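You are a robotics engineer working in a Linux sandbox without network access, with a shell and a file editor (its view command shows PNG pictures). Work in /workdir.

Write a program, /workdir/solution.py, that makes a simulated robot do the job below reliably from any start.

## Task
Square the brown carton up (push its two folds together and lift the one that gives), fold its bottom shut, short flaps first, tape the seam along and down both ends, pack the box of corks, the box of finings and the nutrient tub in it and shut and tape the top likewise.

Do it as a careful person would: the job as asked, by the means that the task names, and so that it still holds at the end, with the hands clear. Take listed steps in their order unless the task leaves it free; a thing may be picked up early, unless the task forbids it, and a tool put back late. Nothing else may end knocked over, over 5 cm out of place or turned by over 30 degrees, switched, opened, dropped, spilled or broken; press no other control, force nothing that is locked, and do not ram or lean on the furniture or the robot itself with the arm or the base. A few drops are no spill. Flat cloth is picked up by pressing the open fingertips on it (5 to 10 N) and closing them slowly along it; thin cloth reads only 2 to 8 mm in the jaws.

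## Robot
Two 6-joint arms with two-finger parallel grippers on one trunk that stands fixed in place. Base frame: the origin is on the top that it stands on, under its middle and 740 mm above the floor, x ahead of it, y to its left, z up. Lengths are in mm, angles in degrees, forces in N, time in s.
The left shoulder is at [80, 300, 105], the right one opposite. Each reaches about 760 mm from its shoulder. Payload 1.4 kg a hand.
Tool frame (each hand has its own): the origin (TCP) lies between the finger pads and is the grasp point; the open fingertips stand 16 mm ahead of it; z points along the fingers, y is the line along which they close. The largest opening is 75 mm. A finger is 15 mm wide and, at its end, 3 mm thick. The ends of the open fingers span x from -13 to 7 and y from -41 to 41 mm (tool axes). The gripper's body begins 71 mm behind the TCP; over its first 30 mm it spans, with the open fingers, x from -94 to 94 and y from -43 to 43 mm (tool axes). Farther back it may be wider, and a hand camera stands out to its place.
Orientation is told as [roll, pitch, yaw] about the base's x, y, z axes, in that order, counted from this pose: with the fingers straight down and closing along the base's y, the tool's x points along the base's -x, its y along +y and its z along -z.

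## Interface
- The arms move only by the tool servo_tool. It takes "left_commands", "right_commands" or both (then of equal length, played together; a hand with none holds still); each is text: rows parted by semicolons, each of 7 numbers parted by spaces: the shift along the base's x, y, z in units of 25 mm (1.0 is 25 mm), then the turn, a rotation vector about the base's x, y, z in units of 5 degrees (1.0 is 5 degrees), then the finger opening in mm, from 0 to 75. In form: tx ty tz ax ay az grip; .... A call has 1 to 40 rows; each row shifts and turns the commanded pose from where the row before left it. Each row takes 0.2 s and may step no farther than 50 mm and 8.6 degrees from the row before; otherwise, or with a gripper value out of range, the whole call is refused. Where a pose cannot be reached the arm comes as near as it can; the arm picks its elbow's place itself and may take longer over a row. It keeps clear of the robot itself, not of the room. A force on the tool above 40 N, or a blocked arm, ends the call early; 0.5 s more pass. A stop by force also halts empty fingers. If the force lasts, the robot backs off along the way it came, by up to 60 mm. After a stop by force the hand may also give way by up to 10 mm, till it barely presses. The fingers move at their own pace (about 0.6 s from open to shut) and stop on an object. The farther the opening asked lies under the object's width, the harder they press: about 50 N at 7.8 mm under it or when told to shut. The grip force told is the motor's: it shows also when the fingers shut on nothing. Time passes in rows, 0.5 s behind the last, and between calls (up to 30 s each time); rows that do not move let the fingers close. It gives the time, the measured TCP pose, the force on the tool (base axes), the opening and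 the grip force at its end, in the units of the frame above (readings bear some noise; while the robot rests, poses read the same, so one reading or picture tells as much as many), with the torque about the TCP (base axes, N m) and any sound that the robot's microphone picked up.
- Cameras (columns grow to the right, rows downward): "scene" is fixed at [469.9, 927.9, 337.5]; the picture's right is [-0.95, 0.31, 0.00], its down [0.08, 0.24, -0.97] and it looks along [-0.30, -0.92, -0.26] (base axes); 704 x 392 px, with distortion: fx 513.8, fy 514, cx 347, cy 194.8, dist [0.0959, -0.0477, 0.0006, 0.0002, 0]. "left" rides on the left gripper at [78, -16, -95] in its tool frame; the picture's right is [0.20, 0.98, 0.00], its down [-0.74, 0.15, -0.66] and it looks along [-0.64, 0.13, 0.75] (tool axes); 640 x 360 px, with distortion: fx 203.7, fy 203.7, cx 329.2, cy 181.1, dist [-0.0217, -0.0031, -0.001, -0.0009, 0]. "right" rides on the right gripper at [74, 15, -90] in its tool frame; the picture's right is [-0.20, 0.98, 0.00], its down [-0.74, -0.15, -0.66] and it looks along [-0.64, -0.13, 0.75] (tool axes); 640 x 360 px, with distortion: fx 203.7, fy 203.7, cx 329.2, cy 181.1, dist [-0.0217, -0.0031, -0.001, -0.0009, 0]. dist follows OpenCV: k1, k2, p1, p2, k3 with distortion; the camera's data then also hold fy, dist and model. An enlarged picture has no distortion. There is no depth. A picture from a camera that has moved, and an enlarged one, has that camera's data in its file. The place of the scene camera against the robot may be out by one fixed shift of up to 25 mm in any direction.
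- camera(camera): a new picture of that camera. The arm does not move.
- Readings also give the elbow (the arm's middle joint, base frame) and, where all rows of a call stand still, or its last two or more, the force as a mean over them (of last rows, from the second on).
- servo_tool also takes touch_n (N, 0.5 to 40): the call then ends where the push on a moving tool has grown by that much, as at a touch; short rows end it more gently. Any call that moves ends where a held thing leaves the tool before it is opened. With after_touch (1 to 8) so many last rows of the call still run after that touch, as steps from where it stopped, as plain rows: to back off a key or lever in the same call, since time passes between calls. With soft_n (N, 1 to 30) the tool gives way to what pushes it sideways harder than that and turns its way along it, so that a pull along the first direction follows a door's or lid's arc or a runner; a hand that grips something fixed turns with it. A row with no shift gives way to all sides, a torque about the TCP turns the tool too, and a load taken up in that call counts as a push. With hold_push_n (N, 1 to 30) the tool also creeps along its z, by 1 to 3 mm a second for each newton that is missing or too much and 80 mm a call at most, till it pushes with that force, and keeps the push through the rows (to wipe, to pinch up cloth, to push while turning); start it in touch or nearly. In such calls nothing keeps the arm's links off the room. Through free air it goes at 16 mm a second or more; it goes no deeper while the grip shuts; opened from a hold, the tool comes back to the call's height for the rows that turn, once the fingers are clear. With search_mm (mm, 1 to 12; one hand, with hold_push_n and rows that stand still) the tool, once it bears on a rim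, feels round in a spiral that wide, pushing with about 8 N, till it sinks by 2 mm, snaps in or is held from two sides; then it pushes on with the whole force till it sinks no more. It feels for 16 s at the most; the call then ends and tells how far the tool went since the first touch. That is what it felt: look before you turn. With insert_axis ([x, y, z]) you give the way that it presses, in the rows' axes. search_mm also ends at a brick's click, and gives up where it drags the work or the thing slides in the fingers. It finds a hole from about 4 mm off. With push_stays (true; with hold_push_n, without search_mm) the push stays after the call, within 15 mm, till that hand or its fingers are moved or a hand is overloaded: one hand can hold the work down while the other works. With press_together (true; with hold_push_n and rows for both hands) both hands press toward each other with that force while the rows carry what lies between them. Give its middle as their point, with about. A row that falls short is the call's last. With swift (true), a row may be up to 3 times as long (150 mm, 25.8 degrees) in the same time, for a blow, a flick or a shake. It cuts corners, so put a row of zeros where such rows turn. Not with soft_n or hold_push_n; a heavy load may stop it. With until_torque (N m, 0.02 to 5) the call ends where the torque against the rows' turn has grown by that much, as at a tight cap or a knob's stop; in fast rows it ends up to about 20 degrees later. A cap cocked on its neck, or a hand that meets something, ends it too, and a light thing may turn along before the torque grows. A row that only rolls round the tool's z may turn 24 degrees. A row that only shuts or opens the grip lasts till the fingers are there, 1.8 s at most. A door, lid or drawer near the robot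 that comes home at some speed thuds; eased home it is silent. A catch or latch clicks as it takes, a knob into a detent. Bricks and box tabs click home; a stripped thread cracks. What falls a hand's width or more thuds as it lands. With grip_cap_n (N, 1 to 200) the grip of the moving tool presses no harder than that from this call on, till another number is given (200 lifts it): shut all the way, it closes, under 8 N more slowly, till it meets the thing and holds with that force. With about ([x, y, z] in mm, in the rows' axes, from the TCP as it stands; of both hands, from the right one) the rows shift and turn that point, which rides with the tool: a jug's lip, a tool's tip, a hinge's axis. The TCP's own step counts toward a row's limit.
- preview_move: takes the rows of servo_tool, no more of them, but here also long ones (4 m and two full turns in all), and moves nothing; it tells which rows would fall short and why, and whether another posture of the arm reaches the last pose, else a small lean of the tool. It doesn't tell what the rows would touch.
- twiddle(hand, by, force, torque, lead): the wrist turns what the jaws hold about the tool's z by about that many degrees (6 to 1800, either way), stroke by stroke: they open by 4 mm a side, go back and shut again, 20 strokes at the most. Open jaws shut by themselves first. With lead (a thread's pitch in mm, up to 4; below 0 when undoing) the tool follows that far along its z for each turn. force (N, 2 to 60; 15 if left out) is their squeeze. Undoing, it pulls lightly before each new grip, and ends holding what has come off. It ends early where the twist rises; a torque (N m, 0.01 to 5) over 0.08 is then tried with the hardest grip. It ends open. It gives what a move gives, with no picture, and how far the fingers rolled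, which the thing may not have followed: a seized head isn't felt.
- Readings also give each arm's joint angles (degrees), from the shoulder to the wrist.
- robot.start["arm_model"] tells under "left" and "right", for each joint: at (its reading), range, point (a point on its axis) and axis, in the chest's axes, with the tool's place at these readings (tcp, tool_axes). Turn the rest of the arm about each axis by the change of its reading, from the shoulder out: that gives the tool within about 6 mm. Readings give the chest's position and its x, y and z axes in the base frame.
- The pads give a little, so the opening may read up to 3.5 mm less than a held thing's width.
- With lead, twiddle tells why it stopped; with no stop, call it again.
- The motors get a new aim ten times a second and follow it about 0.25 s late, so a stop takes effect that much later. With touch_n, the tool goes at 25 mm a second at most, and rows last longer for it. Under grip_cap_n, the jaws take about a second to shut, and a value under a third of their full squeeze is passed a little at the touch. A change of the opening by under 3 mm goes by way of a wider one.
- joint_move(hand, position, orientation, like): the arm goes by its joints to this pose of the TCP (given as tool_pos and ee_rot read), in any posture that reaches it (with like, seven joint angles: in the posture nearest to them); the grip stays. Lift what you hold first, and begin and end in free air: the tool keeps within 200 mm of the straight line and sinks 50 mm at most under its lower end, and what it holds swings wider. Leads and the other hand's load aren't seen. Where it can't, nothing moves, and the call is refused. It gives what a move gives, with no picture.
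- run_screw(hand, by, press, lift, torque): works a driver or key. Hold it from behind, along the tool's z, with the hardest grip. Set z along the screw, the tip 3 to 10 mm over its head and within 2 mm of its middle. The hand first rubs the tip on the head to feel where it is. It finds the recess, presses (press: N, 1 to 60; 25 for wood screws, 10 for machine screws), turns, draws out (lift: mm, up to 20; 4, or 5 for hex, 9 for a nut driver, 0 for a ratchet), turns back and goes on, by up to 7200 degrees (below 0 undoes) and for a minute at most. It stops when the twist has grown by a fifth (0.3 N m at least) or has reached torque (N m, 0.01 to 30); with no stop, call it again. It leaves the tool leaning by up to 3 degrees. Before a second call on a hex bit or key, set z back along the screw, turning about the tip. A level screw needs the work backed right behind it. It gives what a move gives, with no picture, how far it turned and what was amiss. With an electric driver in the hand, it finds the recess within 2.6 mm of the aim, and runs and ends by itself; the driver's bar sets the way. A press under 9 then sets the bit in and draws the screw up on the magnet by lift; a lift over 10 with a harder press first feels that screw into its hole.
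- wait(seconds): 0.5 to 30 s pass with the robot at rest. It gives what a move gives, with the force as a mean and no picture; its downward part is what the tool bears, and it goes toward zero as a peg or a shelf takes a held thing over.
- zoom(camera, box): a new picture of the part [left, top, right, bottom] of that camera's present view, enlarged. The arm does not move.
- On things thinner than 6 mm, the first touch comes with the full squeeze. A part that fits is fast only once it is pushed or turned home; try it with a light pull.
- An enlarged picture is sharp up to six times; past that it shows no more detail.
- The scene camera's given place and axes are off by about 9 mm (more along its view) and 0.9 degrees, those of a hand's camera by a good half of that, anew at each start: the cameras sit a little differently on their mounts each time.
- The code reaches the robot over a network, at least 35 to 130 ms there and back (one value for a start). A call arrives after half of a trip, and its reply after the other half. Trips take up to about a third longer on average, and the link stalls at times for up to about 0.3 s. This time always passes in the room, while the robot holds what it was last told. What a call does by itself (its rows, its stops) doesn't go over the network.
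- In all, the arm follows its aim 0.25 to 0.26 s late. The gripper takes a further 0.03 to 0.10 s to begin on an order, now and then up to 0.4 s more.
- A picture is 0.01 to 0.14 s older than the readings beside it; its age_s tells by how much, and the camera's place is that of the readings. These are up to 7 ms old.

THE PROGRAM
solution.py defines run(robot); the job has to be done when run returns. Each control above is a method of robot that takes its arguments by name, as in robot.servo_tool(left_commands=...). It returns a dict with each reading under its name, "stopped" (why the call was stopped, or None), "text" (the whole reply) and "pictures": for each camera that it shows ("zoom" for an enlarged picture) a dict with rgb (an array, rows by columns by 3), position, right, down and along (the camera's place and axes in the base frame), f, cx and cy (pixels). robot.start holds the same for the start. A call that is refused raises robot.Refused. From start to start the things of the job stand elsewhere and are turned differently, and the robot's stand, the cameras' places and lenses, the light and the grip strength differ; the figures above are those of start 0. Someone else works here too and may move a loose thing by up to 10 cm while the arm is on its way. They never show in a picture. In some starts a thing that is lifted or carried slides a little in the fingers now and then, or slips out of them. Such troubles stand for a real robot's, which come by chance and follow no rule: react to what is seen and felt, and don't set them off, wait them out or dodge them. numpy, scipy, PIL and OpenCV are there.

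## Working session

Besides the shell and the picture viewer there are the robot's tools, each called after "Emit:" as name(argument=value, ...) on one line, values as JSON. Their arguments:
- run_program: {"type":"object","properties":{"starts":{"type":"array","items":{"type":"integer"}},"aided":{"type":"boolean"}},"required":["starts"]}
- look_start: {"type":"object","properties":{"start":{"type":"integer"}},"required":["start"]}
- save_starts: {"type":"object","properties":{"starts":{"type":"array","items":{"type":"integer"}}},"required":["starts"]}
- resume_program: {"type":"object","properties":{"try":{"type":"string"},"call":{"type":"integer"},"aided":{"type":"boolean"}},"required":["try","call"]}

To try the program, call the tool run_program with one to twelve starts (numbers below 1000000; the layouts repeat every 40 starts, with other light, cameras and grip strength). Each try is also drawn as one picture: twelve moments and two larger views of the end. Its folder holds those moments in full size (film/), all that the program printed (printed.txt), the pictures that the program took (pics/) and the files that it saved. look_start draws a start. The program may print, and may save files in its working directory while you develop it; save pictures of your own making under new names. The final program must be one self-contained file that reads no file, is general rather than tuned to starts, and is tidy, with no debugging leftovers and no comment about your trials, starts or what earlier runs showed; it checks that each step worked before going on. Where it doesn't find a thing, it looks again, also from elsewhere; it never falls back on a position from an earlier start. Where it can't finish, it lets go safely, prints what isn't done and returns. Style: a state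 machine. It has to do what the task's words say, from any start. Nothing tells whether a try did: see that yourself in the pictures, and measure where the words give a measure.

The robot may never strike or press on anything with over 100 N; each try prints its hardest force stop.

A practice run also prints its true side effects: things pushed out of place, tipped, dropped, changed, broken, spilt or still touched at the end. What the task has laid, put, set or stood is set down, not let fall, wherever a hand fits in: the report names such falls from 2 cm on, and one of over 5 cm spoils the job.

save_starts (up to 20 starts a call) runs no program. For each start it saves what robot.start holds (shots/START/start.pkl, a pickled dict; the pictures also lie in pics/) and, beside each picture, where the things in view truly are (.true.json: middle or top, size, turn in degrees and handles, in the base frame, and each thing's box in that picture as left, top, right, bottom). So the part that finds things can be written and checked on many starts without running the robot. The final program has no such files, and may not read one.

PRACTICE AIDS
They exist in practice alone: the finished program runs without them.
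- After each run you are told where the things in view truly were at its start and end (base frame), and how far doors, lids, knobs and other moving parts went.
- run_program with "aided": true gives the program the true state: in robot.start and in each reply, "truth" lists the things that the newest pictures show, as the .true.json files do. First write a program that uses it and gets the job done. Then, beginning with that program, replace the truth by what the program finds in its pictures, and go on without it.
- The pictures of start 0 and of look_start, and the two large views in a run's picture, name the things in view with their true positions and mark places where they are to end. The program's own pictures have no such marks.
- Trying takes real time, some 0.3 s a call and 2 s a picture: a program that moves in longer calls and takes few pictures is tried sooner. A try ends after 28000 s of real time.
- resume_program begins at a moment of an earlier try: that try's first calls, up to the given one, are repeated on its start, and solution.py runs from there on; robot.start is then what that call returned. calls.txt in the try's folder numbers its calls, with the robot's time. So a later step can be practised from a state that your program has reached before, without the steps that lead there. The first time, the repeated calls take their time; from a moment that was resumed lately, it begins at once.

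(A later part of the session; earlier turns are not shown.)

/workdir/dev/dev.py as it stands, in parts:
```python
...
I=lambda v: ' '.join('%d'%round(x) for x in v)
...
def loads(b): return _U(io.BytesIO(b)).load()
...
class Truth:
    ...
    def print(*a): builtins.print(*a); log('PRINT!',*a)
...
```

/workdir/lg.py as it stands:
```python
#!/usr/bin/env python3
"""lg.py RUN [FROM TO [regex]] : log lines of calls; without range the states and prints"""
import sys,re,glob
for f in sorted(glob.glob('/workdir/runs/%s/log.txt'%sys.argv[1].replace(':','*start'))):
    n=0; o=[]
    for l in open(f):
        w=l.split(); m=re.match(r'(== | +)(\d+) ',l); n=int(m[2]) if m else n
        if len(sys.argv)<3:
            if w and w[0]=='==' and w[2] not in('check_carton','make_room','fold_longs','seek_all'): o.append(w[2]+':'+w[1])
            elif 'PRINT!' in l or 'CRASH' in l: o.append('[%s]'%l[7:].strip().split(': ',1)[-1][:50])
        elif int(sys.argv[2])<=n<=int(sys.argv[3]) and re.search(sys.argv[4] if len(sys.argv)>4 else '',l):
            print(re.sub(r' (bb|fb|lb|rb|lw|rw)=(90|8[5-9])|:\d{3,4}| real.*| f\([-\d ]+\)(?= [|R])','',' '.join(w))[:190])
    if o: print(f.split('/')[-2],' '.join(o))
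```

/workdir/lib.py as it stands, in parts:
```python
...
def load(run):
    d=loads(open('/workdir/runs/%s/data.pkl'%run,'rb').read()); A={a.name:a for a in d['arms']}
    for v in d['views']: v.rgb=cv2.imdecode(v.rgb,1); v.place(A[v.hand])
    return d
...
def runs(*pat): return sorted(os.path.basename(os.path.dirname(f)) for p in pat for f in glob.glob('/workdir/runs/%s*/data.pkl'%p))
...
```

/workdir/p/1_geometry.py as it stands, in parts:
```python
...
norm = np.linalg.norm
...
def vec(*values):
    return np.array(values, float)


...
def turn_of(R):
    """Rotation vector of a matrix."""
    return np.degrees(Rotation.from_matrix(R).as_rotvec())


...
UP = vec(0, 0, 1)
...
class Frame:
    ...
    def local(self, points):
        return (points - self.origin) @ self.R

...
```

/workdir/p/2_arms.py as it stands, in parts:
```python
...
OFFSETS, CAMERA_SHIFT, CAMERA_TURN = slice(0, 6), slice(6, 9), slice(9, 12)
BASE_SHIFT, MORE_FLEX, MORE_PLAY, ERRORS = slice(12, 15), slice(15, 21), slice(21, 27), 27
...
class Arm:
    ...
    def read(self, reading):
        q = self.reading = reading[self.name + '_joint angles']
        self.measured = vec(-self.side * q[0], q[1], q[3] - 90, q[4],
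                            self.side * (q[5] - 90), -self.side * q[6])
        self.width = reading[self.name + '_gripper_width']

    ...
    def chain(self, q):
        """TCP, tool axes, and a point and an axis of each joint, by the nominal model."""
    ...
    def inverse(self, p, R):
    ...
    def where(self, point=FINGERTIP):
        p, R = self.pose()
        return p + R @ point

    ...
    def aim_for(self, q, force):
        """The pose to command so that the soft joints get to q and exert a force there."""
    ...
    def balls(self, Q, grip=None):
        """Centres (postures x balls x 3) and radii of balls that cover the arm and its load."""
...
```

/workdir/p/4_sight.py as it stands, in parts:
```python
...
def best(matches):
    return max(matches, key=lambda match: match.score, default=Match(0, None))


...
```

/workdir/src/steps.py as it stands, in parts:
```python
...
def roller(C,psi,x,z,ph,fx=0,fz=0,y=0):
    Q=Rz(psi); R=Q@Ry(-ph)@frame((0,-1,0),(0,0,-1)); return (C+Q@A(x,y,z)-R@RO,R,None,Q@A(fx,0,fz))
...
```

```bash
cd /workdir && cat dev/*.py | head -170
```

```text
# ======================= DEV ONLY =======================
import pickle, time, traceback, copy, sys, io, resource
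np.set_printoptions(precision=1, suppress=True, linewidth=200)
class D: entered=[]; key=ZERO; n=0; T={}; t=0; views=[]; states={}; track=[]; scene=None; state=''; job=None; looks=[]
def log(*a):
    with open('log.txt','a') as f: f.write(' '.join(map(str,a))+'\n')
I=lambda v: ' '.join('%d'%round(x) for x in v)
_CL=('Job','Body','Arm','Frame','Sight','View','Roller'); _NT=('Box','Goal','Grasp','Flaps','Match','Shape','Carton')
class _P(pickle.Pickler):
    def persistent_id(s,o):
        if isinstance(o,type) and o.__name__ in _CL+_NT: return o.__name__
        if D.job and o is D.job.body.robot: return 'robot'
class _U(pickle.Unpickler):
    def persistent_load(s,k): return None if k=='robot' else globals().get(k,D)
def dumps(o): f=io.BytesIO(); _P(f).dump(o); return f.getvalue()
def loads(b): return _U(io.BytesIO(b)).load()
def truths(r): return {t['name'].replace('brown carton ',''):t for t in r.get('truth') or []}
def key(r): return vec(*(r['left_tool_pos'] if 'left_tool_pos' in r else list(r['pictures'].values())[0]['position']))
_call=Body.call
def call(s,control,**k):
    D.n+=1
    try: r=_call(s,control,**k)
    except Trouble as t: log('   >> REFUSED',str(t)[:200]); raise
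    D.key=key(r); D.last=truths(r); D.T.update(D.last); D.t=r.get('time',D.t); D.r=r if 'left_tool_pos' in r else D.r
    for l in r['text'].split('\n'):
        if not l.startswith(('time','left_','right_','chest','taken','stops so far','left joints allow','right joints allow','heard')) and 'times; it has' not in l and l.strip(): log('   >>',l[:250])
    return r
Body.call=call
def angles(T):
    o=[]
    for n,t in sorted(T.items()):
        if n=='back wall' or n=='right wall' and 'left wall' in T: continue
        if 'now' in t and abs(t['now'])>1.5: o.append(''.join(w[0] for w in n.split()[:2])+'=%d'%t['now'])
    try:
        p,R,a,c=truth_pose(T); o.append('C(%s) y%d'%(I(c if abs(R[2,0])>.5 else p),wrap(bearing(R[:,1]),180) if abs(R[2,0])>.5 else bearing(R[:,0])))
    except Exception: pass
    return ' '.join(o)
_play=Body.play
def play(s,paths,hold=0,**k):
    f=sys._getframe(1)
    while f.f_code.co_name in ('go','go_both','go_one','move','face','to','ease','approach_carton','pinch_flap'): f=f.f_back
    tag='%s:%d'%(f.f_code.co_name,f.f_lineno)
    n=max(map(len,paths.values()))
    (X,r1),(Z,r2)=[a.balls(np.array([paths[a][min(i,len(paths[a])-1)][0] for i in range(n)]) if a in paths else a.q) for a in s.arms]
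    d=(norm(X[:,:,None]-Z[:,None],axis=-1)-r1[:,None]-r2).min(); w=' NEAR!%d'%d if d<5 else ''
    for a,path in paths.items():
        Q=np.array([x[0] for x in path]); M=np.minimum(Q-JOINT_MIN,JOINT_MAX-Q)
        if M.min()<2: w+=' IK!%s j%d %d'%(a.name[0],M.min(0).argmin()+1,M.min())
        B,r=a.balls(Q); z=(B[...,2]-r)[:,r>15].min()
        if z<4 and not a.held: w+=' LOW!%s%d'%(a.name[0],z)
        for name,box in list(s.obstacles.items())+list(enumerate(FURNITURE))[2:]:
            g=(box.distance(B)-r).min()
            if name not in('carton','destination') and g<3 and f.f_code.co_name not in ('pick','reach_for','fetch_gun','settle','set_aside','lay_gun'): w+=' HIT!%s %s %d'%(a.name[0],name,g)
        g=(Box(a.shoulder+a.errors[BASE_SHIFT]+(5,0,-45),vec(110,90,170),np.eye(3)).distance(B)-r)[:,11:].min()
        if g<25: w+=' OWN!%s %d'%(a.name[0],g)
    try: _play(s,paths,hold,**k)
    finally:
        o=[]
        for a in s.arms:
            if a in paths:
                p,R=a.pose(); x=p+R@a.contact
                o.append('%s(%s) e(%s) r(%s) w%.1f'%(a.name[0].upper(),I(x),I(x-a.p-a.R@a.contact),I(turn_of(R@a.R.T)),a.width)+(' F(%s) f(%s)'%(I(a.force),I(D.r[a.name+'_wrist_force'])) if norm(a.force) else ''))
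            if a in paths: D.track.append((tag,a.name,a.q,a.measured,a.drift,a.force,a.mass,a.inverse(*a.aim),a.weight_torque(a.q),paths[a][-1][0]-paths[a][max(-2,-len(paths[a]))][0],hold))
        log(' ',D.n,tag,*o,'|',angles(D.last),' '.join(l[7:] for l in D.r.get('text','').split('\n') if l.startswith('heard')),w); keep()
def keep():
  if not D.job.survey_views: D.states[D.n]=dumps((D.job,D.state,{k:v for k,v in D.T.items() if k in ITEMS or k in ('red tape gun','packing board')},D.scene,{'key':D.key,**{k:v for k,v in D.r.items() if k not in ('pictures','truth','key','text','arm_model')}}))
Body.play=play
_vinit=View.__init__
def vinit(v,*a):
    _vinit(v,*a); v.truth=D.last; v.n=D.n; v.state=D.state
    w=View.__new__(View); w.__dict__={k:x for k,x in v.__dict__.items() if k!='clear'}; w.rgb=cv2.imencode('.png',v.rgb)[1]; D.views.append(w); v.twin=w
View.__init__=vinit
def _spy(name,fmt):
    f=globals()[name]
    def g(*a,**k):
        t=time.time(); r=f(*a,**k); log('    #',name,fmt(r,*a,**k),'s%.2f'%D.score,'%ds'%(time.time()-t)); return r
    globals()[name]=g
_sure=sure
def sure(m,l,n): D.score=m.score; return _sure(m,l,n)
D.score=0
def _fc(r,views,**k):
    for v in views: v.twin.found=r.frame
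    return '(%s) y%.1f o%d f(%s)'%(I(r.frame.origin),r.frame.yaw,r.opening,I(r.flaps))
if 'STOP' in globals():
    _spy('find_carton',_fc); _spy('find_flat',_fc); _spy('find_gun',lambda r,*a:'(%s) y%.1f'%(I(r.origin),r.yaw))
    _spy('find_item',lambda r,v,name,*a,**k:'%s (%s) y%d t%d'%(name,I(r.centre),bearing(r.R[:,0]),np.degrees(np.arccos(min(1,abs(r.R[2,2]))))))
    _spy('refit_item',lambda r,v,n,b:'%.2f d(%s)'%(r.score,I(r.pose.centre-b.centre))); _spy('fit_held_gun',lambda r,*a:I(r[0]+r[1]@GUN_ROLLER)); _spy('bare_spots',lambda r,*a:r); _spy('carton_stays',lambda r,*a:r)
def shot(job):
    c=D.scene
    if not SHOTS or c is None or job.carton is None: return
    d=job.body.obstacles['destination'].centre-c['position']; z=d@c['along']; u=c['cx']+c['f']*d@c['right']/z; v=c['cy']+c['f']*d@c['down']/z; w=min(350,c['f']*350/z); h=w*392/704
    u=np.clip(u,w,704-w); v=np.clip(v,h,392-h)
    r=job.body.call('zoom',camera='scene',box=[int(u-w),int(v-h),int(u+w),int(v+h)])
    if 'zoom' in r['pictures']:
        im=np.ascontiguousarray(np.array(r['pictures']['zoom']['rgb'],np.uint8)[...,::-1]); cv2.putText(im,'%d %s'%(D.n,D.state),(5,25),0,.9,(0,255,255),2); cv2.imwrite('z%04d.jpg'%D.n,im)
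def flush():
    V=D.views
    open('data.pkl','wb').write(dumps(dict(views=V,states=D.states,track=D.track,arms=D.job.body.arms,looks=D.looks)))
_enter=Job.enter
def enter(s,state):
    D.state=state.__name__
    if D.state.startswith('check') or D.state in ('recover','seek_gun','return_gun','fold_top_longs'): shot(s)
    keep(); D.entered.append(D.state); log('==',D.n,D.state,'t=%d'%D.t,'real %d'%(time.time()-D.t0),'%dMB'%(resource.getrusage(0).ru_maxrss/1e3))
    if D.state==STOP or len(D.entered)>MAXSTATES or s.troubles>MAXTROUBLES or D.n>1100: raise KeyboardInterrupt
    return _enter(s,state)
Job.enter=enter
def truth_pose(T):
    a=T['left wall']['now'] if 'left wall' in T else T['right wall']['now'] if 'right wall' in T else 180-T['back wall']['now']
    d=vec(0,cos(a),sin(a)); n=vec(0,sin(a),-cos(a)); o=vec(0,0,2); M={'front':ZERO,'left':o+vec(0,-110,0)+75*d-2*n,'right':o+vec(0,110,0)+75*d+2*n,'back':2*o+150*d}; X=[]; Y=[]
    for k,t in T.items():
        w=k.split()
        if k=='brown carton': X.append(M['front']); Y.append(t['centre'])
        elif k=='inside': X.append(vec(44.5,0,77)); Y.append(t['top'])
        elif w[-1]=='wall': X.append(M[w[0]]); Y.append(t['centre'])
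        elif w[-1]=='flap': X.append(M[w[0]]+vec((47 if w[0] in('left','right') else 50.5)*(1 if w[1]=='bottom' else -1),0,0)); Y.append(t['pivot'])
    X=vec(*X); Y=vec(*Y); assert np.linalg.svd(X-X.mean(0))[1][1]>10
    R=Rotation.align_vectors(Y-Y.mean(0),X-X.mean(0))[0].as_matrix(); p=Y.mean(0)-R@X.mean(0)
    return p,R,a,p+R@(o+75*d)
def merged(views):
    T={}
    for v in views: T.update(v.truth)
    return T
class Truth:
    def board(s,views): t=merged(views)['packing board']; return Box(vec(*t['centre']),vec(*t['size']),rot_z(t['yaw']))
    def item(s,name,views,guess=None):
        t=merged(views).get(name) or D.T[name]; R=rot_z(t['yaw'])
        if t['tilt']>60: R=R@rot_x(90)
        return Box(vec(*t['centre']),ITEMS[name],R)
    def gun(s,views,guess=None): t=merged(views).get('red tape gun') or D.T['red tape gun']; return Frame(t['centre'],t['yaw'])
    def lying(s,views,guess=None,opening=0): p,R,a,c=truth_pose(merged(views)); return Frame((*p[:2],12),bearing(R[:,0])),a
    def erect(s,views,guess,shut=False):
        T=merged(views); p,R,a,c=truth_pose(T); F=Frame((*c[:2],guess.origin[2]),guess.yaw+wrap(bearing(R[:,1])-guess.yaw,180)); fl={}
        for k,t in T.items():
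            if k.endswith('flap') and t['pivot'][2]>c[2]:
                x,y,_=F.local(vec(*t['pivot'])); fl[('far' if x>0 else 'near') if abs(x)>abs(y) else 'left' if y>0 else 'right']=t['now']
        log('   erect',I(F.origin),'%.1f'%F.yaw,'z%d a%d'%(c[2],a),fl); return F,fl
def run(robot):
    global print
    import builtins
    def print(*a): builtins.print(*a); log('PRINT!',*a)
    D.t0=time.time(); D.r=robot.start; D.last=truths(robot.start); D.T.update(D.last)
    if RESUME:
        def gap(r):
            x=loads(r[1]); k=x[4].get('key',x[3]['position']); return norm(vec(*k)-key(robot.start))
        n,blob,other=min(RESUME,key=gap)
        job,name,T,D.scene,D.r=loads(blob); D.n=n; D.T.update(T); job.body.robot=robot; D.job=job; D.key=key(robot.start)
        for k,v in Job(type('R',(),{'start':D.r})).__dict__.items(): job.__dict__.setdefault(k,v)
        first=getattr(job,other or name)
    else:
        D.job=job=Job(robot); D.scene={k:v for k,v in robot.start['pictures']['scene'].items() if k!='rgb'}; first=job.survey
    if RESUME: Job.survey=lambda s: first
    try: job.run()
    except KeyboardInterrupt: print('STOPPED at',D.state)
    except Exception as e:
        log('CRASH!',traceback.format_exc()[-1200:]); print('CRASH in',D.state,repr(e)); D.state+='!'; shot(job)
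    flush()
_fin=Job.finish
def finish(s):
    _fin(s)
    v=s.body.look(s.left,vec(200,250,400),vec(-50,150,200))
    for k,y in enumerate((40,170,300)):
        u,w=v.project(vec(-170,y,240)); u=np.clip(u,100,540); w=np.clip(w,57,303)
        r=s.body.call('zoom',camera='left',box=[int(u-100),int(w-56),int(u+100),int(w+56)]); cv2.imwrite('poster%d.jpg'%k,np.array(r['pictures']['zoom']['rgb'],np.uint8)[...,::-1])
Job.finish=finish
```

```bash
cd /workdir && cat lib.py | head -60; grep -n "^ *32[0-7] " runs/067_start3030/log.txt | cut -c1-250; ls runs/067_start3030 | head -30 | tr '\n' ' '; sed -n '321,326p' runs/067_start3030/calls.txt | cut -c1-700
```

```text
import pickle,time,glob,sys,os
exec(compile(''.join(open(f).read() for f in sorted(glob.glob('/workdir/p/*.py'))),'all','exec')); TRUTH=[]; exec(open('/workdir/dev/dev.py').read())
class R0: start=pickle.load(open('/workdir/shots/11/start.pkl','rb'))
B=Body(R0)
def load(run):
    d=loads(open('/workdir/runs/%s/data.pkl'%run,'rb').read()); A={a.name:a for a in d['arms']}
    for v in d['views']: v.rgb=cv2.imdecode(v.rgb,1); v.place(A[v.hand])
    return d
def show(ims,cols=2,scale=1,out='/workdir/pics/a.png'):
    ims=[cv2.resize(np.clip(i if i.ndim==3 else np.dstack([i]*3),0,255).astype(np.uint8),None,fx=scale,fy=scale,interpolation=cv2.INTER_AREA if scale<1 else cv2.INTER_CUBIC) for i in ims]
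    h=max(i.shape[0] for i in ims); w=max(i.shape[1] for i in ims); W=np.zeros((h*-(-len(ims)//cols),w*cols,3),np.uint8)
    for k,i in enumerate(ims): W[k//cols*h:,k%cols*w:][:i.shape[0],:i.shape[1]]=i
    cv2.imwrite(out,W[...,::-1])
def rect(v,o,ex,ey,w,h,s=2):
    a,b=np.meshgrid(np.arange(-w/2,w/2,1/s),np.arange(-h/2,h/2,1/s)); P=o+a[...,None]*ex+b[...,None]*ey
    uv=v.project(P).astype(np.float32); return cv2.remap(v.rgb,uv[...,0],uv[...,1],cv2.INTER_CUBIC)
def groups(d):
    G=[]
    for v in d['views']:
        if G and G[-1][-1].state==v.state and v.n-G[-1][-1].n<=(7 if v.state[:5] in ("check","surve") else 3): G[-1].append(v)
        else: G.append([v])
    return G
def true_frame(vs,yaw=10):
    p,R,a,c=truth_pose(merged(vs)); return Frame((*c[:2],189 if c[2]>100 else 114.8),yaw+wrap(bearing(R[:,1])-yaw,180))
log=lambda *a:0
def runs(*pat): return sorted(os.path.basename(os.path.dirname(f)) for p in pat for f in glob.glob('/workdir/runs/%s*/data.pkl'%p))
def crop(v,c,size=70,px=100,im=None):
    d=unit(c-v.eye); ex=unit(np.cross(d,UP)); w=copy.copy(v); w.rgb=v.rgb if im is None else im
    return rect(w,c,ex,np.cross(d,ex),2*size,2*size,px/2/size)[:px,:px]
def seen(v,c,m=12):
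    u,w=v.project(c).astype(int); return m<u<640-m and m<w<360-m and v.clear[w,u] and (c-v.eye)@v.R[:,2]>0
def draw(shape,views):
    o=[]
    for v in views:
        im=v.rgb.copy()
        for _,sn in shape.seen_in([v]):
            for u in v.project(shape.points[sn]): cv2.circle(im,tuple(int(round(x)) for x in u),1,(0,255,255),-1)
        o.append(im)
    return o
205:  321 take_gun:1919 L(177 18 233) e(2 -1 1) r(0 -1 0) w21.9 | bb=87 fb=90 ft=1 lb=90 lw=87 rb=90 C(316 57 138) y13  
207:  322 tape_near_end:1925 R(385 60 189) e(3 -2 -11) r(-2 0 0) w74.8 F(0 0 -21) f(0 -2 18) | bb=87 fb=90 ft=1 lb=90 lw=87 rb=90 C(316 57 138) y13  
209:  326 take_stock:416 R(385 59 189) e(3 -2 -10) r(-2 0 0) w74.5 F(0 0 -21) f(1 -1 18) | bb=88 fb=90 ft=1 lb=90 lw=87 rb=90 C(317 56 138) y13  
210:  326 tape_near_end:1926 L(181 40 121) e(1 4 -3) r(1 0 0) w21.9 | bb=88 fb=90 ft=1 lb=90 lw=87 rb=90 C(317 56 138) y13  
calls.txt data.pkl film film.png log.txt pics printed.txt solution.py z0139.jpg z0160.jpg z0180.jpg z0211.jpg z0233.jpg z0253.jpg z0275.jpg z0299.jpg z0327.jpg z0395.jpg z0417.jpg z0441.jpg z0511.jpg z0533.jpg z0560.jpg z0628.jpg z0650.jpg z0675.jpg z0745.jpg z0797.jpg z0820.jpg z0843.jpg 321 663.9 s servo_tool
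322 665.1 s servo_tool
323 667.8 s servo_tool
324 668.6 s joint_move
325 669.4 s joint_move
326 671.4 s servo_tool
```

```bash
cd /workdir && cat > t.py <<'E'
exec(open('lib.py').read())
for r in runs('066','067'):
    d=loads(open('runs/%s/data.pkl'%r,'rb').read())
    L=[t for t in d['track'] if t[0].startswith('tape_near_end') and t[1]=='left']
    a=d['arms'][0]
    if not L: continue
    t=L[0]
    print(r,'base',I(a.errors[BASE_SHIFT]),'off',I(a.errors[OFFSETS]),'| q',I(t[2]),'| meas',I(t[3]),'| aim',I(t[7]))
E
OMP_NUM_THREADS=1 python3 t.py
```

```text
066_start3004 base 5 -4 2 off 0 0 0 0 1 1 | q -61 -45 39 5 -17 -7 | meas -60 -45 40 5 -17 -7 | aim -61 -46 39 -2 -16 -7
066_start3006 base -1 0 2 off 0 0 0 -1 0 -1 | q -59 -45 40 5 -18 -5 | meas -59 -44 40 6 -18 -5 | aim -60 -46 39 -1 -17 -5
066_start3008 base 4 1 4 off 0 0 0 0 1 -2 | q -63 -45 40 4 -13 -4 | meas -63 -46 40 5 -12 -3 | aim -63 -46 39 -2 -12 -3
066_start3012 base 10 -5 2 off 0 0 0 2 2 2 | q -63 -45 39 4 -13 -8 | meas -63 -45 40 4 -14 -8 | aim -64 -46 38 -3 -12 -7
066_start3013 base -7 0 7 off 0 0 0 -3 0 -1 | q -58 -44 40 5 -18 -5 | meas -58 -44 40 7 -18 -4 | aim -58 -45 40 -1 -18 -5
066_start3017 base 11 -1 4 off 0 0 0 1 -1 2 | q -64 -45 39 3 -11 -8 | meas -64 -45 40 3 -11 -8 | aim -65 -46 39 -4 -10 -8
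066_start3018 base -8 8 3 off 0 -1 0 -3 -2 1 | q -59 -41 39 5 -15 -7 | meas -59 -40 39 5 -15 -7 | aim -59 -42 39 -1 -14 -6
067_start3020 base -4 2 3 off 0 0 0 -2 -1 1 | q -57 -43 40 5 -19 -7 | meas -57 -43 39 6 -19 -6 | aim -58 -44 39 -1 -18 -6
067_start3021 base 17 1 3 off 1 0 0 3 -1 -3 | q -67 -47 40 3 -9 -3 | meas -67 -46 40 3 -8 -2 | aim -67 -48 39 -4 -8 -2
067_start3022 base -7 4 6 off 0 0 0 -3 -1 -2 | q -59 -42 40 4 -16 -4 | meas -58 -42 40 6 -16 -4 | aim -59 -43 39 -2 -15 -4
067_start3023 base 0 4 0 off 0 -1 0 -2 -1 1 | q -60 -44 39 6 -15 -7 | meas -60 -44 39 7 -16 -7 | aim -61 -45 39 0 -15 -7
067_start3024 base -4 3 5 off 0 0 0 -2 1 -6 | q -59 -44 40 4 -18 0 | meas -59 -43 40 6 -18 0 | aim -60 -45 40 -2 -17 0
067_start3027 base 10 -1 1 off 0 0 0 1 -1 0 | q -62 -47 40 6 -14 -6 | meas -62 -48 40 6 -14 -5 | aim -62 -48 39 -1 -14 -5
067_start3028 base 13 -3 5 off 0 0 1 1 -1 2 | q -65 -46 40 3 -11 -8 | meas -64 -46 40 3 -12 -8 | aim -65 -48 39 -3 -10 -8
067_start3030 base 23 1 1 off 0 0 0 5 1 -3 | q -66 -45 39 5 -10 -2 | meas -66 -45 39 6 -10 -1 | aim -66 -46 37 0 -10 -2
```

View /workdir/runs/067_start3030/z0327.jpg

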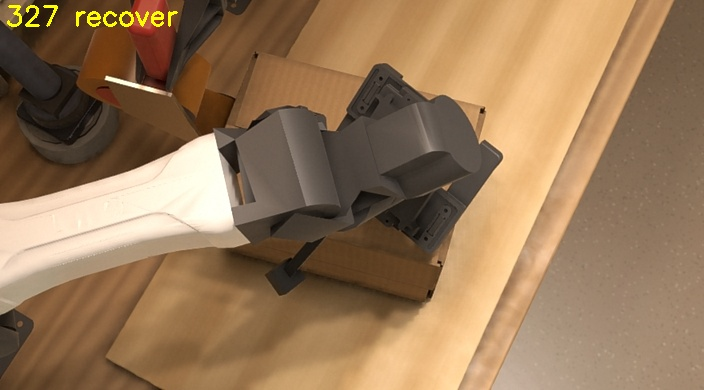

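```bash
cd /workdir && cat > t.py <<'E'
exec(open('lib.py').read())
rows=[]
for r in runs('061','062','066','067'):
    d=loads(open('runs/%s/data.pkl'%r,'rb').read())
    prev=None
    for n in sorted(d['states']):
        job,name,T,sc,rd=loads(d['states'][n])
        for a in job.body.arms:
            p,R=a.chain(a.measured)[:2]
            key=(a.name,tuple(a.aim[0]))
            off=a.aim[0]-p; ang=norm(turn_of(a.aim[1]@R.T))
            f=vec(*rd[a.name+'_wrist_force'])
            moved = prev is None or norm(prev[a.name]-a.aim[0])>1e-6
            rows.append((r,n,name,a.name,moved,a.mass,norm(a.force),off,ang,f,vec(*rd[a.name+'_wrist_torque']),a.measured,a.inverse(*a.aim)))
        prev={a.name:a.aim[0] for a in job.body.arms}
pickle.dump(rows,open('blk.pkl','wb'))
E
OMP_NUM_THREADS=1 python3 t.py; cat > t2.py <<'E'
import pickle,numpy as np
from numpy.linalg import norm
R=pickle.load(open('blk.pkl','rb')); R=[r for r in R if r[4]]
I=lambda v:' '.join('%d'%round(x) for x in v)
print(len(R))
o=np.array([norm(r[7]) for r in R]); f=np.array([norm(r[9]) for r in R])
for lo in np.arange(0,8,.5):
    k=np.where((f>=lo)&(f<lo+.5))[0]; k=k[np.argsort(-o[k])[:3]]
    print(lo,[(round(o[i],1),R[i][0][-4:],R[i][1],R[i][2][:9]) for i in k])
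print()
for r in R:
    if r[0].endswith('3030') and r[3]=='left' and r[5] and r[1]<450: print(r[1],r[2],'off',round(norm(r[7]),1),I(r[7]),'ang',round(r[8],1),'f',r[9],r[10])
E
python3 t2.py
```

```text
15200
0.0 [(np.float64(14.4), '1049', 1016, 'seek_all'), (np.float64(13.4), '3029', 659, 'make_room'), (np.float64(13.3), '3018', 269, 'make_room')]
0.5 [(np.float64(34.3), '3027', 341, 'tape_near'), (np.float64(33.3), '3018', 208, 'recover'), (np.float64(24.5), '3029', 1081, 'make_room')]
1.0 [(np.float64(47.4), '3018', 118, 'make_room'), (np.float64(37.2), '3012', 381, 'tape_near'), (np.float64(36.6), '3021', 319, 'tape_near')]
1.5 [(np.float64(45.0), '2025', 623, 'tape_near'), (np.float64(44.8), '2000', 449, 'tape_near'), (np.float64(43.2), '3008', 321, 'tape_near')]
2.0 [(np.float64(52.0), '3018', 120, 'make_room'), (np.float64(41.4), '3027', 343, 'tape_near'), (np.float64(40.2), '2025', 621, 'tape_near')]
2.5 [(np.float64(43.1), '3030', 842, 'take_gun'), (np.float64(42.8), '3012', 383, 'tape_near'), (np.float64(41.2), '3022', 299, 'tape_near')]
3.0 [(np.float64(47.3), '2002', 844, 'tape_near'), (np.float64(45.8), '2000', 623, 'tape_near'), (np.float64(42.0), '3012', 620, 'tape_near')]
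3.5 [(np.float64(42.7), '2002', 847, 'tape_near'), (np.float64(39.6), '2011', 492, 'tape_near'), (np.float64(39.2), '3023', 551, 'tape_near')]
4.0 [(np.float64(48.1), '2002', 696, 'tape_near'), (np.float64(45.8), '3030', 559, 'tape_near'), (np.float64(41.8), '3030', 890, 'take_gun')]
4.5 [(np.float64(46.9), '2002', 699, 'tape_near'), (np.float64(43.2), '1040', 303, 'tape_near'), (np.float64(42.5), '3030', 674, 'tape_near')]
5.0 [(np.float64(47.5), '2011', 936, 'tape_far_'), (np.float64(46.1), '2000', 305, 'tape_near'), (np.float64(45.1), '1047', 399, 'tape_far_')]
5.5 [(np.float64(55.3), '2007', 359, 'tape_near'), (np.float64(53.1), '2007', 360, 'tape_near'), (np.float64(52.9), '2011', 352, 'tape_near')]
6.0 [(np.float64(66.6), '3023', 526, 'fold_top_'), (np.float64(65.1), '3027', 626, 'fold_top_'), (np.float64(63.5), '2002', 420, 'hold_shut')]
6.5 [(np.float64(68.4), '3030', 296, 'hold_shut'), (np.float64(66.3), '3020', 518, 'fold_top_'), (np.float64(66.3), '2010', 664, 'fold_top_')]
7.0 [(np.float64(71.5), '2002', 272, 'hold_shut'), (np.float64(70.6), '2000', 423, 'hold_shut'), (np.float64(69.8), '3013', 656, 'fold_top_')]
7.5 [(np.float64(70.9), '3018', 668, 'fold_top_'), (np.float64(69.9), '2007', 327, 'fold_bott'), (np.float64(69.7), '3017', 273, 'hold_shut')]

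229 stand_up off 7.8 4 0 7 ang 3.3 f [ 1.4 -1.9  1.5] [ 0.02  0.12 -0.04]
318 take_gun off 26.5 -11 -4 24 ang 1.7 f [-0.5  1.1 -6.2] [ 0.14 -0.35 -0.01]
321 tape_near_end off 35.2 -7 7 34 ang 7.4 f [ 0.9 -1.  -0.9] [ 0.06 -0.13  0.04]
326 tape_near_end off 41.6 -1 3 41 ang 8.2 f [ 0.1  0.3 -5.6] [ 0.02 -0.12  0.01]
329 recover off 35.8 -2 3 36 ang 6.4 f [-0.6  0.1 -6.6] [-0.1  -0.15 -0.04]
330 recover off 34.4 -2 3 34 ang 5.6 f [-0.1  1.3 -6.9] [-0.09 -0.16  0.02]
331 recover off 33.1 -3 4 33 ang 5.4 f [-0.2 -0.2 -6.7] [-0.13 -0.16  0.03]
332 recover off 32.5 -3 5 32 ang 5.3 f [-0.2  0.7 -7.9] [-0.13 -0.17 -0.01]
333 recover off 30.2 -3 5 30 ang 5.3 f [-0.1  1.6 -7.4] [-0.13 -0.13 -0.02]
334 recover off 12.0 -11 1 4 ang 2.6 f [-4.5 -3.9 -5. ] [ 0.15 -0.39  0.02]
335 recover off 15.5 -7 2 14 ang 1.3 f [ 3.   2.5 -2.6] [ 0.06 -0.15  0.04]
336 recover off 20.7 -7 -5 19 ang 1.0 f [ 3.9  3.4 -3.2] [ 0.2  -0.18 -0.08]
337 recover off 26.2 -5 -3 26 ang 1.3 f [ 0.4  0.2 -6.5] [ 0.2  -0.29 -0.03]
338 recover off 22.2 -11 -5 19 ang 1.0 f [ 2.8  3.9 -4.2] [ 0.17 -0.33  0.  ]
339 recover off 9.0 1 -1 -9 ang 0.9 f [1.1 0.5 0.8] [0.07 0.46 0.05]
432 take_gun off 13.0 -9 -2 9 ang 2.0 f [-4.4 -2.6 -7. ] [ 0.19 -0.38  0.  ]
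435 tape_near_end off 36.4 -8 6 35 ang 7.8 f [ 1.4 -1.  -0.3] [ 0.07 -0.14  0.03]
440 tape_near_end off 42.4 -1 3 42 ang 8.3 f [ 0.3  0.7 -4.6] [ 0.02 -0.18 -0.01]
443 recover off 31.7 -1 2 32 ang 5.9 f [ 0.3  0.2 -4. ] [-0.15 -0.11 -0.02]
444 recover off 34.0 -1 3 34 ang 5.6 f [ 0.3  1.5 -7.1] [-0.11 -0.12  0.  ]
445 recover off 33.6 -2 5 33 ang 5.5 f [ 0.1  0.3 -6.9] [-0.09 -0.14 -0.04]
446 recover off 33.2 -3 6 33 ang 5.5 f [-0.2 -0.5 -7.9] [-0.09 -0.14 -0.01]
447 recover off 29.8 -3 5 29 ang 5.3 f [ 0.5  1.6 -7.2] [-0.11 -0.13  0.  ]
449 recover off 11.9 -11 -1 3 ang 3.0 f [-3.7 -3.8 -6.8] [ 0.16 -0.33 -0.05]
```

```bash
cd /workdir && cat > t.py <<'E'
exec(open('lib.py').read())
def dist(L,R,ql,qr):
    (X,r1),(Z,r2)=L.balls(ql),R.balls(qr); n=len(r1)-len(L.held)
    d=norm(X[0,:n,None]-Z[0,None],axis=-1)-r1[:n,None]-r2
    return d.min(),np.unravel_index(d.argmin(),d.shape)
for r in runs('066','067'):
    d=loads(open('runs/%s/data.pkl'%r,'rb').read()); best={}
    for n in sorted(d['states']):
        job,name,T,sc,rd=loads(d['states'][n]); L,R=job.body.arms
        g,ij=dist(L,R,L.inverse(*L.aim),R.inverse(*R.aim))
        if name=='tape_seam' and R.force[2]<-18:
            q14=R.inverse(*R.aim_for(R.q,-14*UP)); ex=' @14N %d act %d'%(dist(L,R,L.inverse(*L.aim),q14)[0],dist(L,R,L.measured,R.measured)[0]); name='seam1'
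        else: ex=''
        if g<best.get(name,(15,))[0]: best[name]=(g,'%s %d@%d(%d,%d)%s'%(name[-11:],g,n,*ij,ex))
    print(r[-4:],'; '.join(v[1] for v in best.values()))
E
OMP_NUM_THREADS=1 python3 t.py
```

```text
3004 _top_shorts 11@524(38,24)
3006 _top_shorts 11@492(38,24)
3008 _top_shorts 11@519(38,24)
3012 _top_shorts 10@577(38,24)
3013 _top_shorts 10@637(38,24)
3017 _top_shorts 11@492(38,24)
3018 _top_shorts 10@650(38,24)
3029 
3020 _top_shorts 11@499(38,24)
3021 _top_shorts 10@523(38,24)
3022 _top_shorts 10@557(38,24)
3023 _top_shorts 11@508(38,24)
3024 _top_shorts 11@509(38,24)
3027 _top_shorts 10@608(38,24)
3028 _top_shorts 12@489(38,24)
3030 
```

```bash
cd /workdir && cat > t.py <<'E'
exec(open('lib.py').read())
def dist(L,R,ql,qr):
    (X,r1),(Z,r2)=L.balls(ql),R.balls(qr); n=len(r1)-len(L.held)
    d=norm(X[0,:n,None]-Z[0,None],axis=-1)-r1[:n,None]-r2
    return d.min(),*np.unravel_index(d.argmin(),d.shape)
for r in runs('066','067'):
    d=loads(open('runs/%s/data.pkl'%r,'rb').read()); o=[]; best=None
    for n in sorted(d['states']):
        job,name,T,sc,rd=loads(d['states'][n]); L,R=job.body.arms
        if name=='tape_seam' and R.force[2]<-18:
            la,ra=L.inverse(*L.aim),R.inverse(*R.aim)
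            x=(dist(L,R,la,R.measured),dist(L,R,la,ra),dist(L,R,L.measured,R.measured),n,job.roller.top.local(L.aim[0]+L.errors[BASE_SHIFT]))
            if best is None or x[0][0]<best[0][0]: best=x
        elif best: o.append('%d cm %d(%d,%d) cc %d(%d,%d) mm %d aim %s'%(best[3],*best[0],*best[1],best[2][0],I(best[4]))); best=None
    print(r[-4:],'; '.join(o[:3]))
E
OMP_NUM_THREADS=1 python3 t.py; grep -h "out of reach" runs/06[1-7]*/log.txt | grep ">>" | sed 's/row [0-9]*//g' | cut -c1-220 | sort | uniq -c | sort -rn | head -12
```

```text
3004 316 cm 53(22,24) cc 49(14,8) mm 53 aim -38 -10 188; 832 cm 83(22,24) cc 92(14,8) mm 94 aim -76 4 191
3006 325 cm 52(22,24) cc 50(14,8) mm 57 aim -33 -12 179; 565 cm 55(22,24) cc 47(14,8) mm 54 aim -34 -10 181
3008 346 cm 50(22,24) cc 51(14,8) mm 61 aim -30 -9 184; 585 cm 52(22,24) cc 50(14,8) mm 60 aim -24 -4 190
3012 404 cm 50(22,24) cc 47(14,8) mm 52 aim -30 -9 196; 640 cm 49(22,24) cc 44(14,8) mm 56 aim -36 -7 194
3013 322 cm 46(14,8) cc 61(14,7) mm 52 aim -48 -19 213; 820 cm 80(22,24) cc 87(14,8) mm 90 aim -71 -8 189; 957 cm 74(20,9) cc 80(14,8) mm 81 aim -74 -12 188
3017 322 cm 48(22,24) cc 48(14,8) mm 53 aim -31 -8 191; 560 cm 49(22,24) cc 47(14,8) mm 52 aim -33 -8 187
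3018 478 cm 51(22,24) cc 54(14,7) mm 60 aim -29 -6 171; 713 cm 46(22,24) cc 45(14,8) mm 58 aim -30 -4 172
3029 
3020 327 cm 48(22,24) cc 44(14,7) mm 56 aim -34 -9 175; 563 cm 47(22,24) cc 40(14,8) mm 51 aim -35 -8 176
3021 346 cm 35(22,24) cc 37(14,8) mm 54 aim -18 -9 187; 628 cm 39(22,24) cc 39(14,8) mm 55 aim -32 -14 188; 753 cm 41(22,24) cc 42(14,8) mm 53 aim -35 -11 191
3022 323 cm 45(22,24) cc 44(14,7) mm 54 aim -31 -6 170; 621 cm 48(22,24) cc 42(14,8) mm 53 aim -30 -6 175
3023 340 cm 52(22,24) cc 46(14,7) mm 56 aim -29 -9 179; 576 cm 48(22,24) cc 39(14,8) mm 52 aim -32 -9 175
3024 341 cm 49(22,24) cc 48(14,8) mm 58 aim -24 3 179; 652 cm 45(22,24) cc 40(14,8) mm 50 aim -29 -7 175
3027 364 cm 47(22,24) cc 45(14,8) mm 58 aim -30 -11 185; 673 cm 45(22,24) cc 38(14,8) mm 52 aim -29 -11 184
3028 320 cm 44(22,24) cc 45(14,7) mm 53 aim -33 -9 190; 552 cm 47(22,24) cc 40(14,8) mm 55 aim -36 -8 191
3030 
      2    >> right hand out of reach, approached as far as the arm can:  (: the arm would meet the robot's body; short by 13.0 mm and 1.0 degrees)
      2    >> left hand out of reach, approached as far as the arm can:  (: the arm would meet the other arm; short by 4.0 mm and 0.0 degrees)
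      1    >> right hand out of reach, approached as far as the arm can:  (: the arm would meet the robot's body; short by 5.0 mm and 0.0 degrees)
      1    >> right hand out of reach, approached as far as the arm can:  (: the arm would meet the robot's body; short by 17.0 mm and 1.0 degrees)
      1    >> right hand out of reach, approached as far as the arm can:  (: the arm would meet the robot's body; short by 15.0 mm and 1.0 degrees)
      1    >> right hand out of reach, approached as far as the arm can:  (: the arm would meet the robot's body; short by 12.0 mm and 0.0 degrees)
      1    >> right hand out of reach, approached as far as the arm can:  (: the arm would meet the robot's body; short by 10.0 mm and 0.0 degrees)
      1    >> left hand out of reach, approached as far as the arm can:  (: the arm would meet the other arm; short by 3.0 mm and 0.0 degrees)
      1    >> left hand out of reach, approached as far as the arm can:  (: the arm is stretched; short by 11.0 mm and 0.0 degrees)
```

```bash
cd /workdir && cat > t2.py <<'E'
import pickle,numpy as np,itertools
from numpy.linalg import norm
R=pickle.load(open('blk.pkl','rb')); R=[r for r in R if r[4] and r[0][:3] in('066','067')]
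for (run,name),g in itertools.groupby([r for r in R if r[3]=='left'],lambda r:(r[0],r[2])):
    if name=='tape_near_end': print(run[-4:],' '.join('%d/%d'%(norm(r[7]),norm(r[7])-5*norm(r[9])) for r in list(g)[:8]))
W={}
for r in R:
    W.setdefault((r[2],r[3]),[]).append(norm(r[7])-5*norm(r[9]))
for k,v in W.items():
    if max(v)>26: print(k,len(v),np.sort(v)[-4:].round(1))
E
python3 t2.py
```

```text
3004 35/30 41/31 37/25 55/14 60/17 75/22 66/14 63/3
3004 31/19 37/25 31/20 15/0
3004 11/-2 11/-9 6/-2 10/-14 10/-9 28/-10 39/-3 60/-1
3004 14/0 12/-1 8/-9 18/-2 32/0 63/5 58/-2 55/2
3006 34/28 39/23 37/25 54/10 61/20 77/22 70/16 68/12
3006 30/19 38/27 29/16 27/15 48/12 62/16 81/27 73/18
3008 36/25 43/33 39/27 58/17 64/17 77/15 69/18 68/15
3008 31/19 39/23 34/22 56/17 65/20 86/30 77/27 73/15
3012 37/30 42/29 38/26 52/17 60/13 74/24 67/18 68/15
3012 34/20 41/24 32/23 56/16 63/16 81/26 71/17 71/13
3013 33/27 38/28 33/22 38/19 53/15 74/7 68/18 66/11
3013 31/22 15/2
3013 11/-6 10/-6 6/-9 7/-10 7/-9 18/-10 38/-14 62/5
3013 11/-6 11/-5 8/-17 9/-7 26/-7 38/-4 61/4 59/9
3017 37/26 40/25 39/27 57/19 62/17 75/22 65/19 65/8
3017 35/25 39/27 31/13 43/16 64/16 77/23 70/13 70/14
3018 36/26 39/28 38/27 46/12 49/9 60/16 67/24 70/12
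3018 31/19 37/22 29/14 56/14 66/17 84/23 76/22 72/14
3020 34/23 38/26 35/24 56/15 61/15 77/20 67/8 68/10
3020 31/20 37/19 30/15 56/18 64/10 82/26 71/12 70/9
3021 36/29 41/31 38/25 42/16 56/20 74/18 68/17 68/14
3021 33/22 35/20 32/16 36/15 50/17 76/17 67/17 68/13
3021 34/24 39/22 33/18 28/12 37/16 60/21 73/16 67/17
3021 32/19 37/24 33/19 38/17 56/20 77/24 68/17 68/16
3022 35/23 41/28 37/23 57/17 63/14 80/18 69/7 69/9
3022 27/12 37/21 29/20 56/15 65/20 84/25 72/13 69/7
3023 35/26 40/27 37/28 56/17 62/15 77/25 66/12 65/9
3023 30/21 39/20 28/16 47/19 64/14 80/15 72/13 71/12
3024 37/26 41/26 30/16 56/15 63/14 80/22 70/12 70/10
3024 35/24 41/28 35/21 57/23 65/14 79/18 68/17 69/8
3027 34/29 41/29 34/23 40/17 60/15 75/19 68/14 66/6
3027 31/24 38/27 31/19 43/13 63/16 81/23 70/9 70/10
3028 35/23 39/24 37/28 45/16 56/11 75/17 66/15 67/10
3028 31/19 35/19 29/17 36/16 57/12 79/17 71/23 69/7
3030 35/27 41/13
3030 36/27 42/19
3030 24/9 45/23
3030 24/9 42/18
('make_room', 'right') 908 [23.6 25.9 41.4 41.7]
('fold_bottom_longs', 'right') 60 [26.5 27.5 29.7 30.3]
('fold_bottom_longs', 'left') 60 [29.  29.6 30.2 32.2]
('hold_shut', 'left') 57 [30.5 30.7 31.1 34.1]
('hold_shut', 'right') 37 [25.3 26.6 28.8 29.9]
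('take_gun', 'left') 232 [ 9.5  9.6 19.4 28.3]
('tape_near_end', 'left') 484 [30.4 31.9 31.9 33.4]
('tape_near_end', 'right') 233 [32.9 33.6 34.1 34.5]
('tape_seam', 'right') 59 [23.5 26.4 26.8 32.5]
('tape_far_end', 'right') 28 [22.7 25.2 27.7 37.6]
('recover', 'right') 60 [ 9.4 13.2 13.7 30.3]
('bend_far_flap', 'right') 14 [25.3 27.9 32.3 33.8]
('fold_top_longs', 'left') 51 [33.7 34.2 35.  36.2]
('fold_top_longs', 'right') 48 [26.3 29.1 29.9 30. ]
```

```bash
cd /workdir && ./lg.py 067:3030 300 830 'find_gun|fit_held_gun|lay_gun.*w5[0-9]|shift_gun' | cut -c1-100; sed -n '240,304p;330,350p;428,450p' p/5_job.py
```

```text
# fit_held_gun 189 30 -11 s0.84 0s
341 lay_gun L(366 571 19) e(-3 -3 2) r(-1 0 0) w55.9 | C(315 56 138) y13
342 lay_gun L(369 571 120) e(-1 -4 3) r(-1 0 0) w55.9 | C(315 56 138) y13
# find_gun (314 550 41) y187.3 s0.49 0s
# fit_held_gun 187 30 -7 s0.85 0s
457 lay_gun L(365 574 21) e(-2 1 3) r(0 0 0) w55.9 | C(310 56 138) y13
458 lay_gun L(363 570 120) e(-5 -4 2) r(-1 1 0) w55.9 | C(310 56 138) y13
# find_gun (324 553 41) y187.1 s0.50 0s
# fit_held_gun 188 29 -13 s0.83 0s
574 lay_gun L(367 568 19) e(-2 -6 5) r(-1 1 0) w55.6 | ft=1 C(304 57 138) y14
575 lay_gun L(369 570 121) e(0 -4 7) r(1 0 0) w55.9 | ft=1 C(304 57 138) y14
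# find_gun (321 552 41) y187.5 s0.57 0s
# fit_held_gun 187 30 -11 s0.83 0s
690 lay_gun L(365 573 19) e(-2 0 3) r(0 0 1) w55.9 | ft=1 C(298 59 138) y14
691 lay_gun L(366 572 121) e(-1 -1 5) r(0 0 1) w55.9 | ft=1 C(298 59 138) y14
# find_gun (256 517 41) y22.5 s0.50 0s
== 744 shift_gun t=1490
PRINT! shift_gun: the left hand cannot reach [224. 486. 142.]
# find_gun (322 549 41) y187.8 s0.43 0s
    def survey(self):
        views = self.survey_views = self.survey_views[-33:] + self.roam(self.left) + self.roam(self.right)
        if not calibrate(self.body.arms, views):
            raise Trouble('the pictures of the two hands do not agree')
        self.board = find_board(views)
        self.note_carton(find_flat(views))
        for name in ITEMS:
            self.note_item(name, find_item(views, name, [self.board]))
        self.note_gun(find_gun(views))
        self.gun_home = self.gun_place = self.gun
        if self.gun.origin[1] < WORK_LEFT:
            aside = min(WORK_LEFT + 25, self.board.points()[:, 1].max() - 38)
            self.gun_place = Frame((self.board.centre[0] + 55, aside, GUN_HEIGHT), self.gun.yaw)
        self.survey_views = []
        return self.make_room

    # ---- Getting out of trouble ----

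    def free_hand(self, arm):
        """Takes a hand away from what it touches, and sets down what it holds."""
        body = self.body
        if arm.held and arm.width < (GUN_HANDLE if arm is self.left else self.in_hand[1].size.min()) - 8:
            arm.let_go()
            if arm is self.right:
                name, held = self.in_hand
                self.items[name] = held._replace(centre=vec(*arm.where()[:2], 35))
        pinches = not arm.held and arm.grip == 0 and arm.width > 1
        here = Goal(*arm.pose(), min(75, arm.width + 25) if pinches else None)
        body.go_one(arm, here, hold=2)
        back = UP if arm.held else unit(UP - 2 * here.R[:, 2])
        with contextlib.suppress(Trouble):
            for distance in (35, 70, 100, 130):
                if body.clearance(arm, arm.q)[0] < 10:
                    body.go_one(arm, arm.leaning(here.p + distance * back, here.R), step=12)
        if arm.held and arm is self.left:
            self.lay_gun()
        elif arm.held:
            self.set_aside()
        arm.let_go()
        body.move(arm, arm.rest)

    def recover(self):
        self.body.wait(1)
        self.body.obstacles[CARTON] = self.carton._replace(flaps=OPEN).room()
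        try:
            self.free_hand(self.left)
        finally:
            self.free_hand(self.right)
        return self.seek_all

    def seek_gun(self):
        self.body.wait(1)
        self.free_hand(self.left)
        self.locate_gun()
        return self.check_shut

    def seek_all(self):
        self.locate_carton(self.body.arms)
        self.locate_gun()
        for name in list(self.items):
            self.locate_item(name)
        return self.make_room

    # ---- Handling the three things ----

    def reach_for(self, arm, name, goal, heights):
        """Lowers a hand round a thing, looking twice on the way. Returns where the thing lies."""
        body, box = self.body, self.body.obstacles[name]
        body.move(arm, arm.above(goal._replace(grip=75), heights[0]))
        for height in heights:
            if height < heights[0]:
                body.go_one(arm, arm.above(goal, height), step=12)
                body.settle(arm)
            score, seen = refit_item(body.pictures(arm), name, box)
            in_place = score > .4 and norm(seen.centre - box.centre) < 25
            if not in_place:
                break
            turn = seen.R @ box.R.T
            goal, box = Goal(seen.centre + turn @ (goal.p - box.centre), turn @ goal.R, goal.grip), seen
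        self.confirm(in_place, name)
        if norm(arm.above(goal, heights[-1]).p - arm.p) > 3:
            body.go_one(arm, arm.above(goal, heights[-1]), step=12)
            body.settle(arm)
        body.go_one(arm, goal, step=8)
        return box

    def is_parked(self, name):
        box = self.items[name]
        return (norm(box.centre - self.set_down.get(name, ZERO)) < 25 and box.points()[:, 1].max() < WORK_RIGHT + 15
                and self.best_grasp(name, box, packing=True).goal)

    def make_room(self):
        """Moves the thing that is easiest to take, though not the same one twice running."""
        merits = {name: min(8, self.best_grasp(name, box).merit)
                  for name, box in self.items.items() if not self.is_parked(name)}
        if not merits:
            return self.check_carton if self.gun.near(self.gun_place, 25, 12) else self.shift_gun
        name = self.last_moved = max(merits, key=lambda name: (name != self.last_moved, merits[name]))
        box = self.items[name]
        length = unit(box.R[:, (box.size * (np.abs(box.R[2]) < .7)).argmax()] * LEVEL)
        if merits[name] < 2 and box.distance(20 * UP) < FOOT_RADIUS + 28 and abs(length @ unit(box.centre)) < .6:
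            self.push_clear(name, length * np.sign(length @ (1, -1, 0)))
        else:
            self.pick(name)
            self.set_aside()
        return self.make_room

    # ---- Handling the tape gun ----
```

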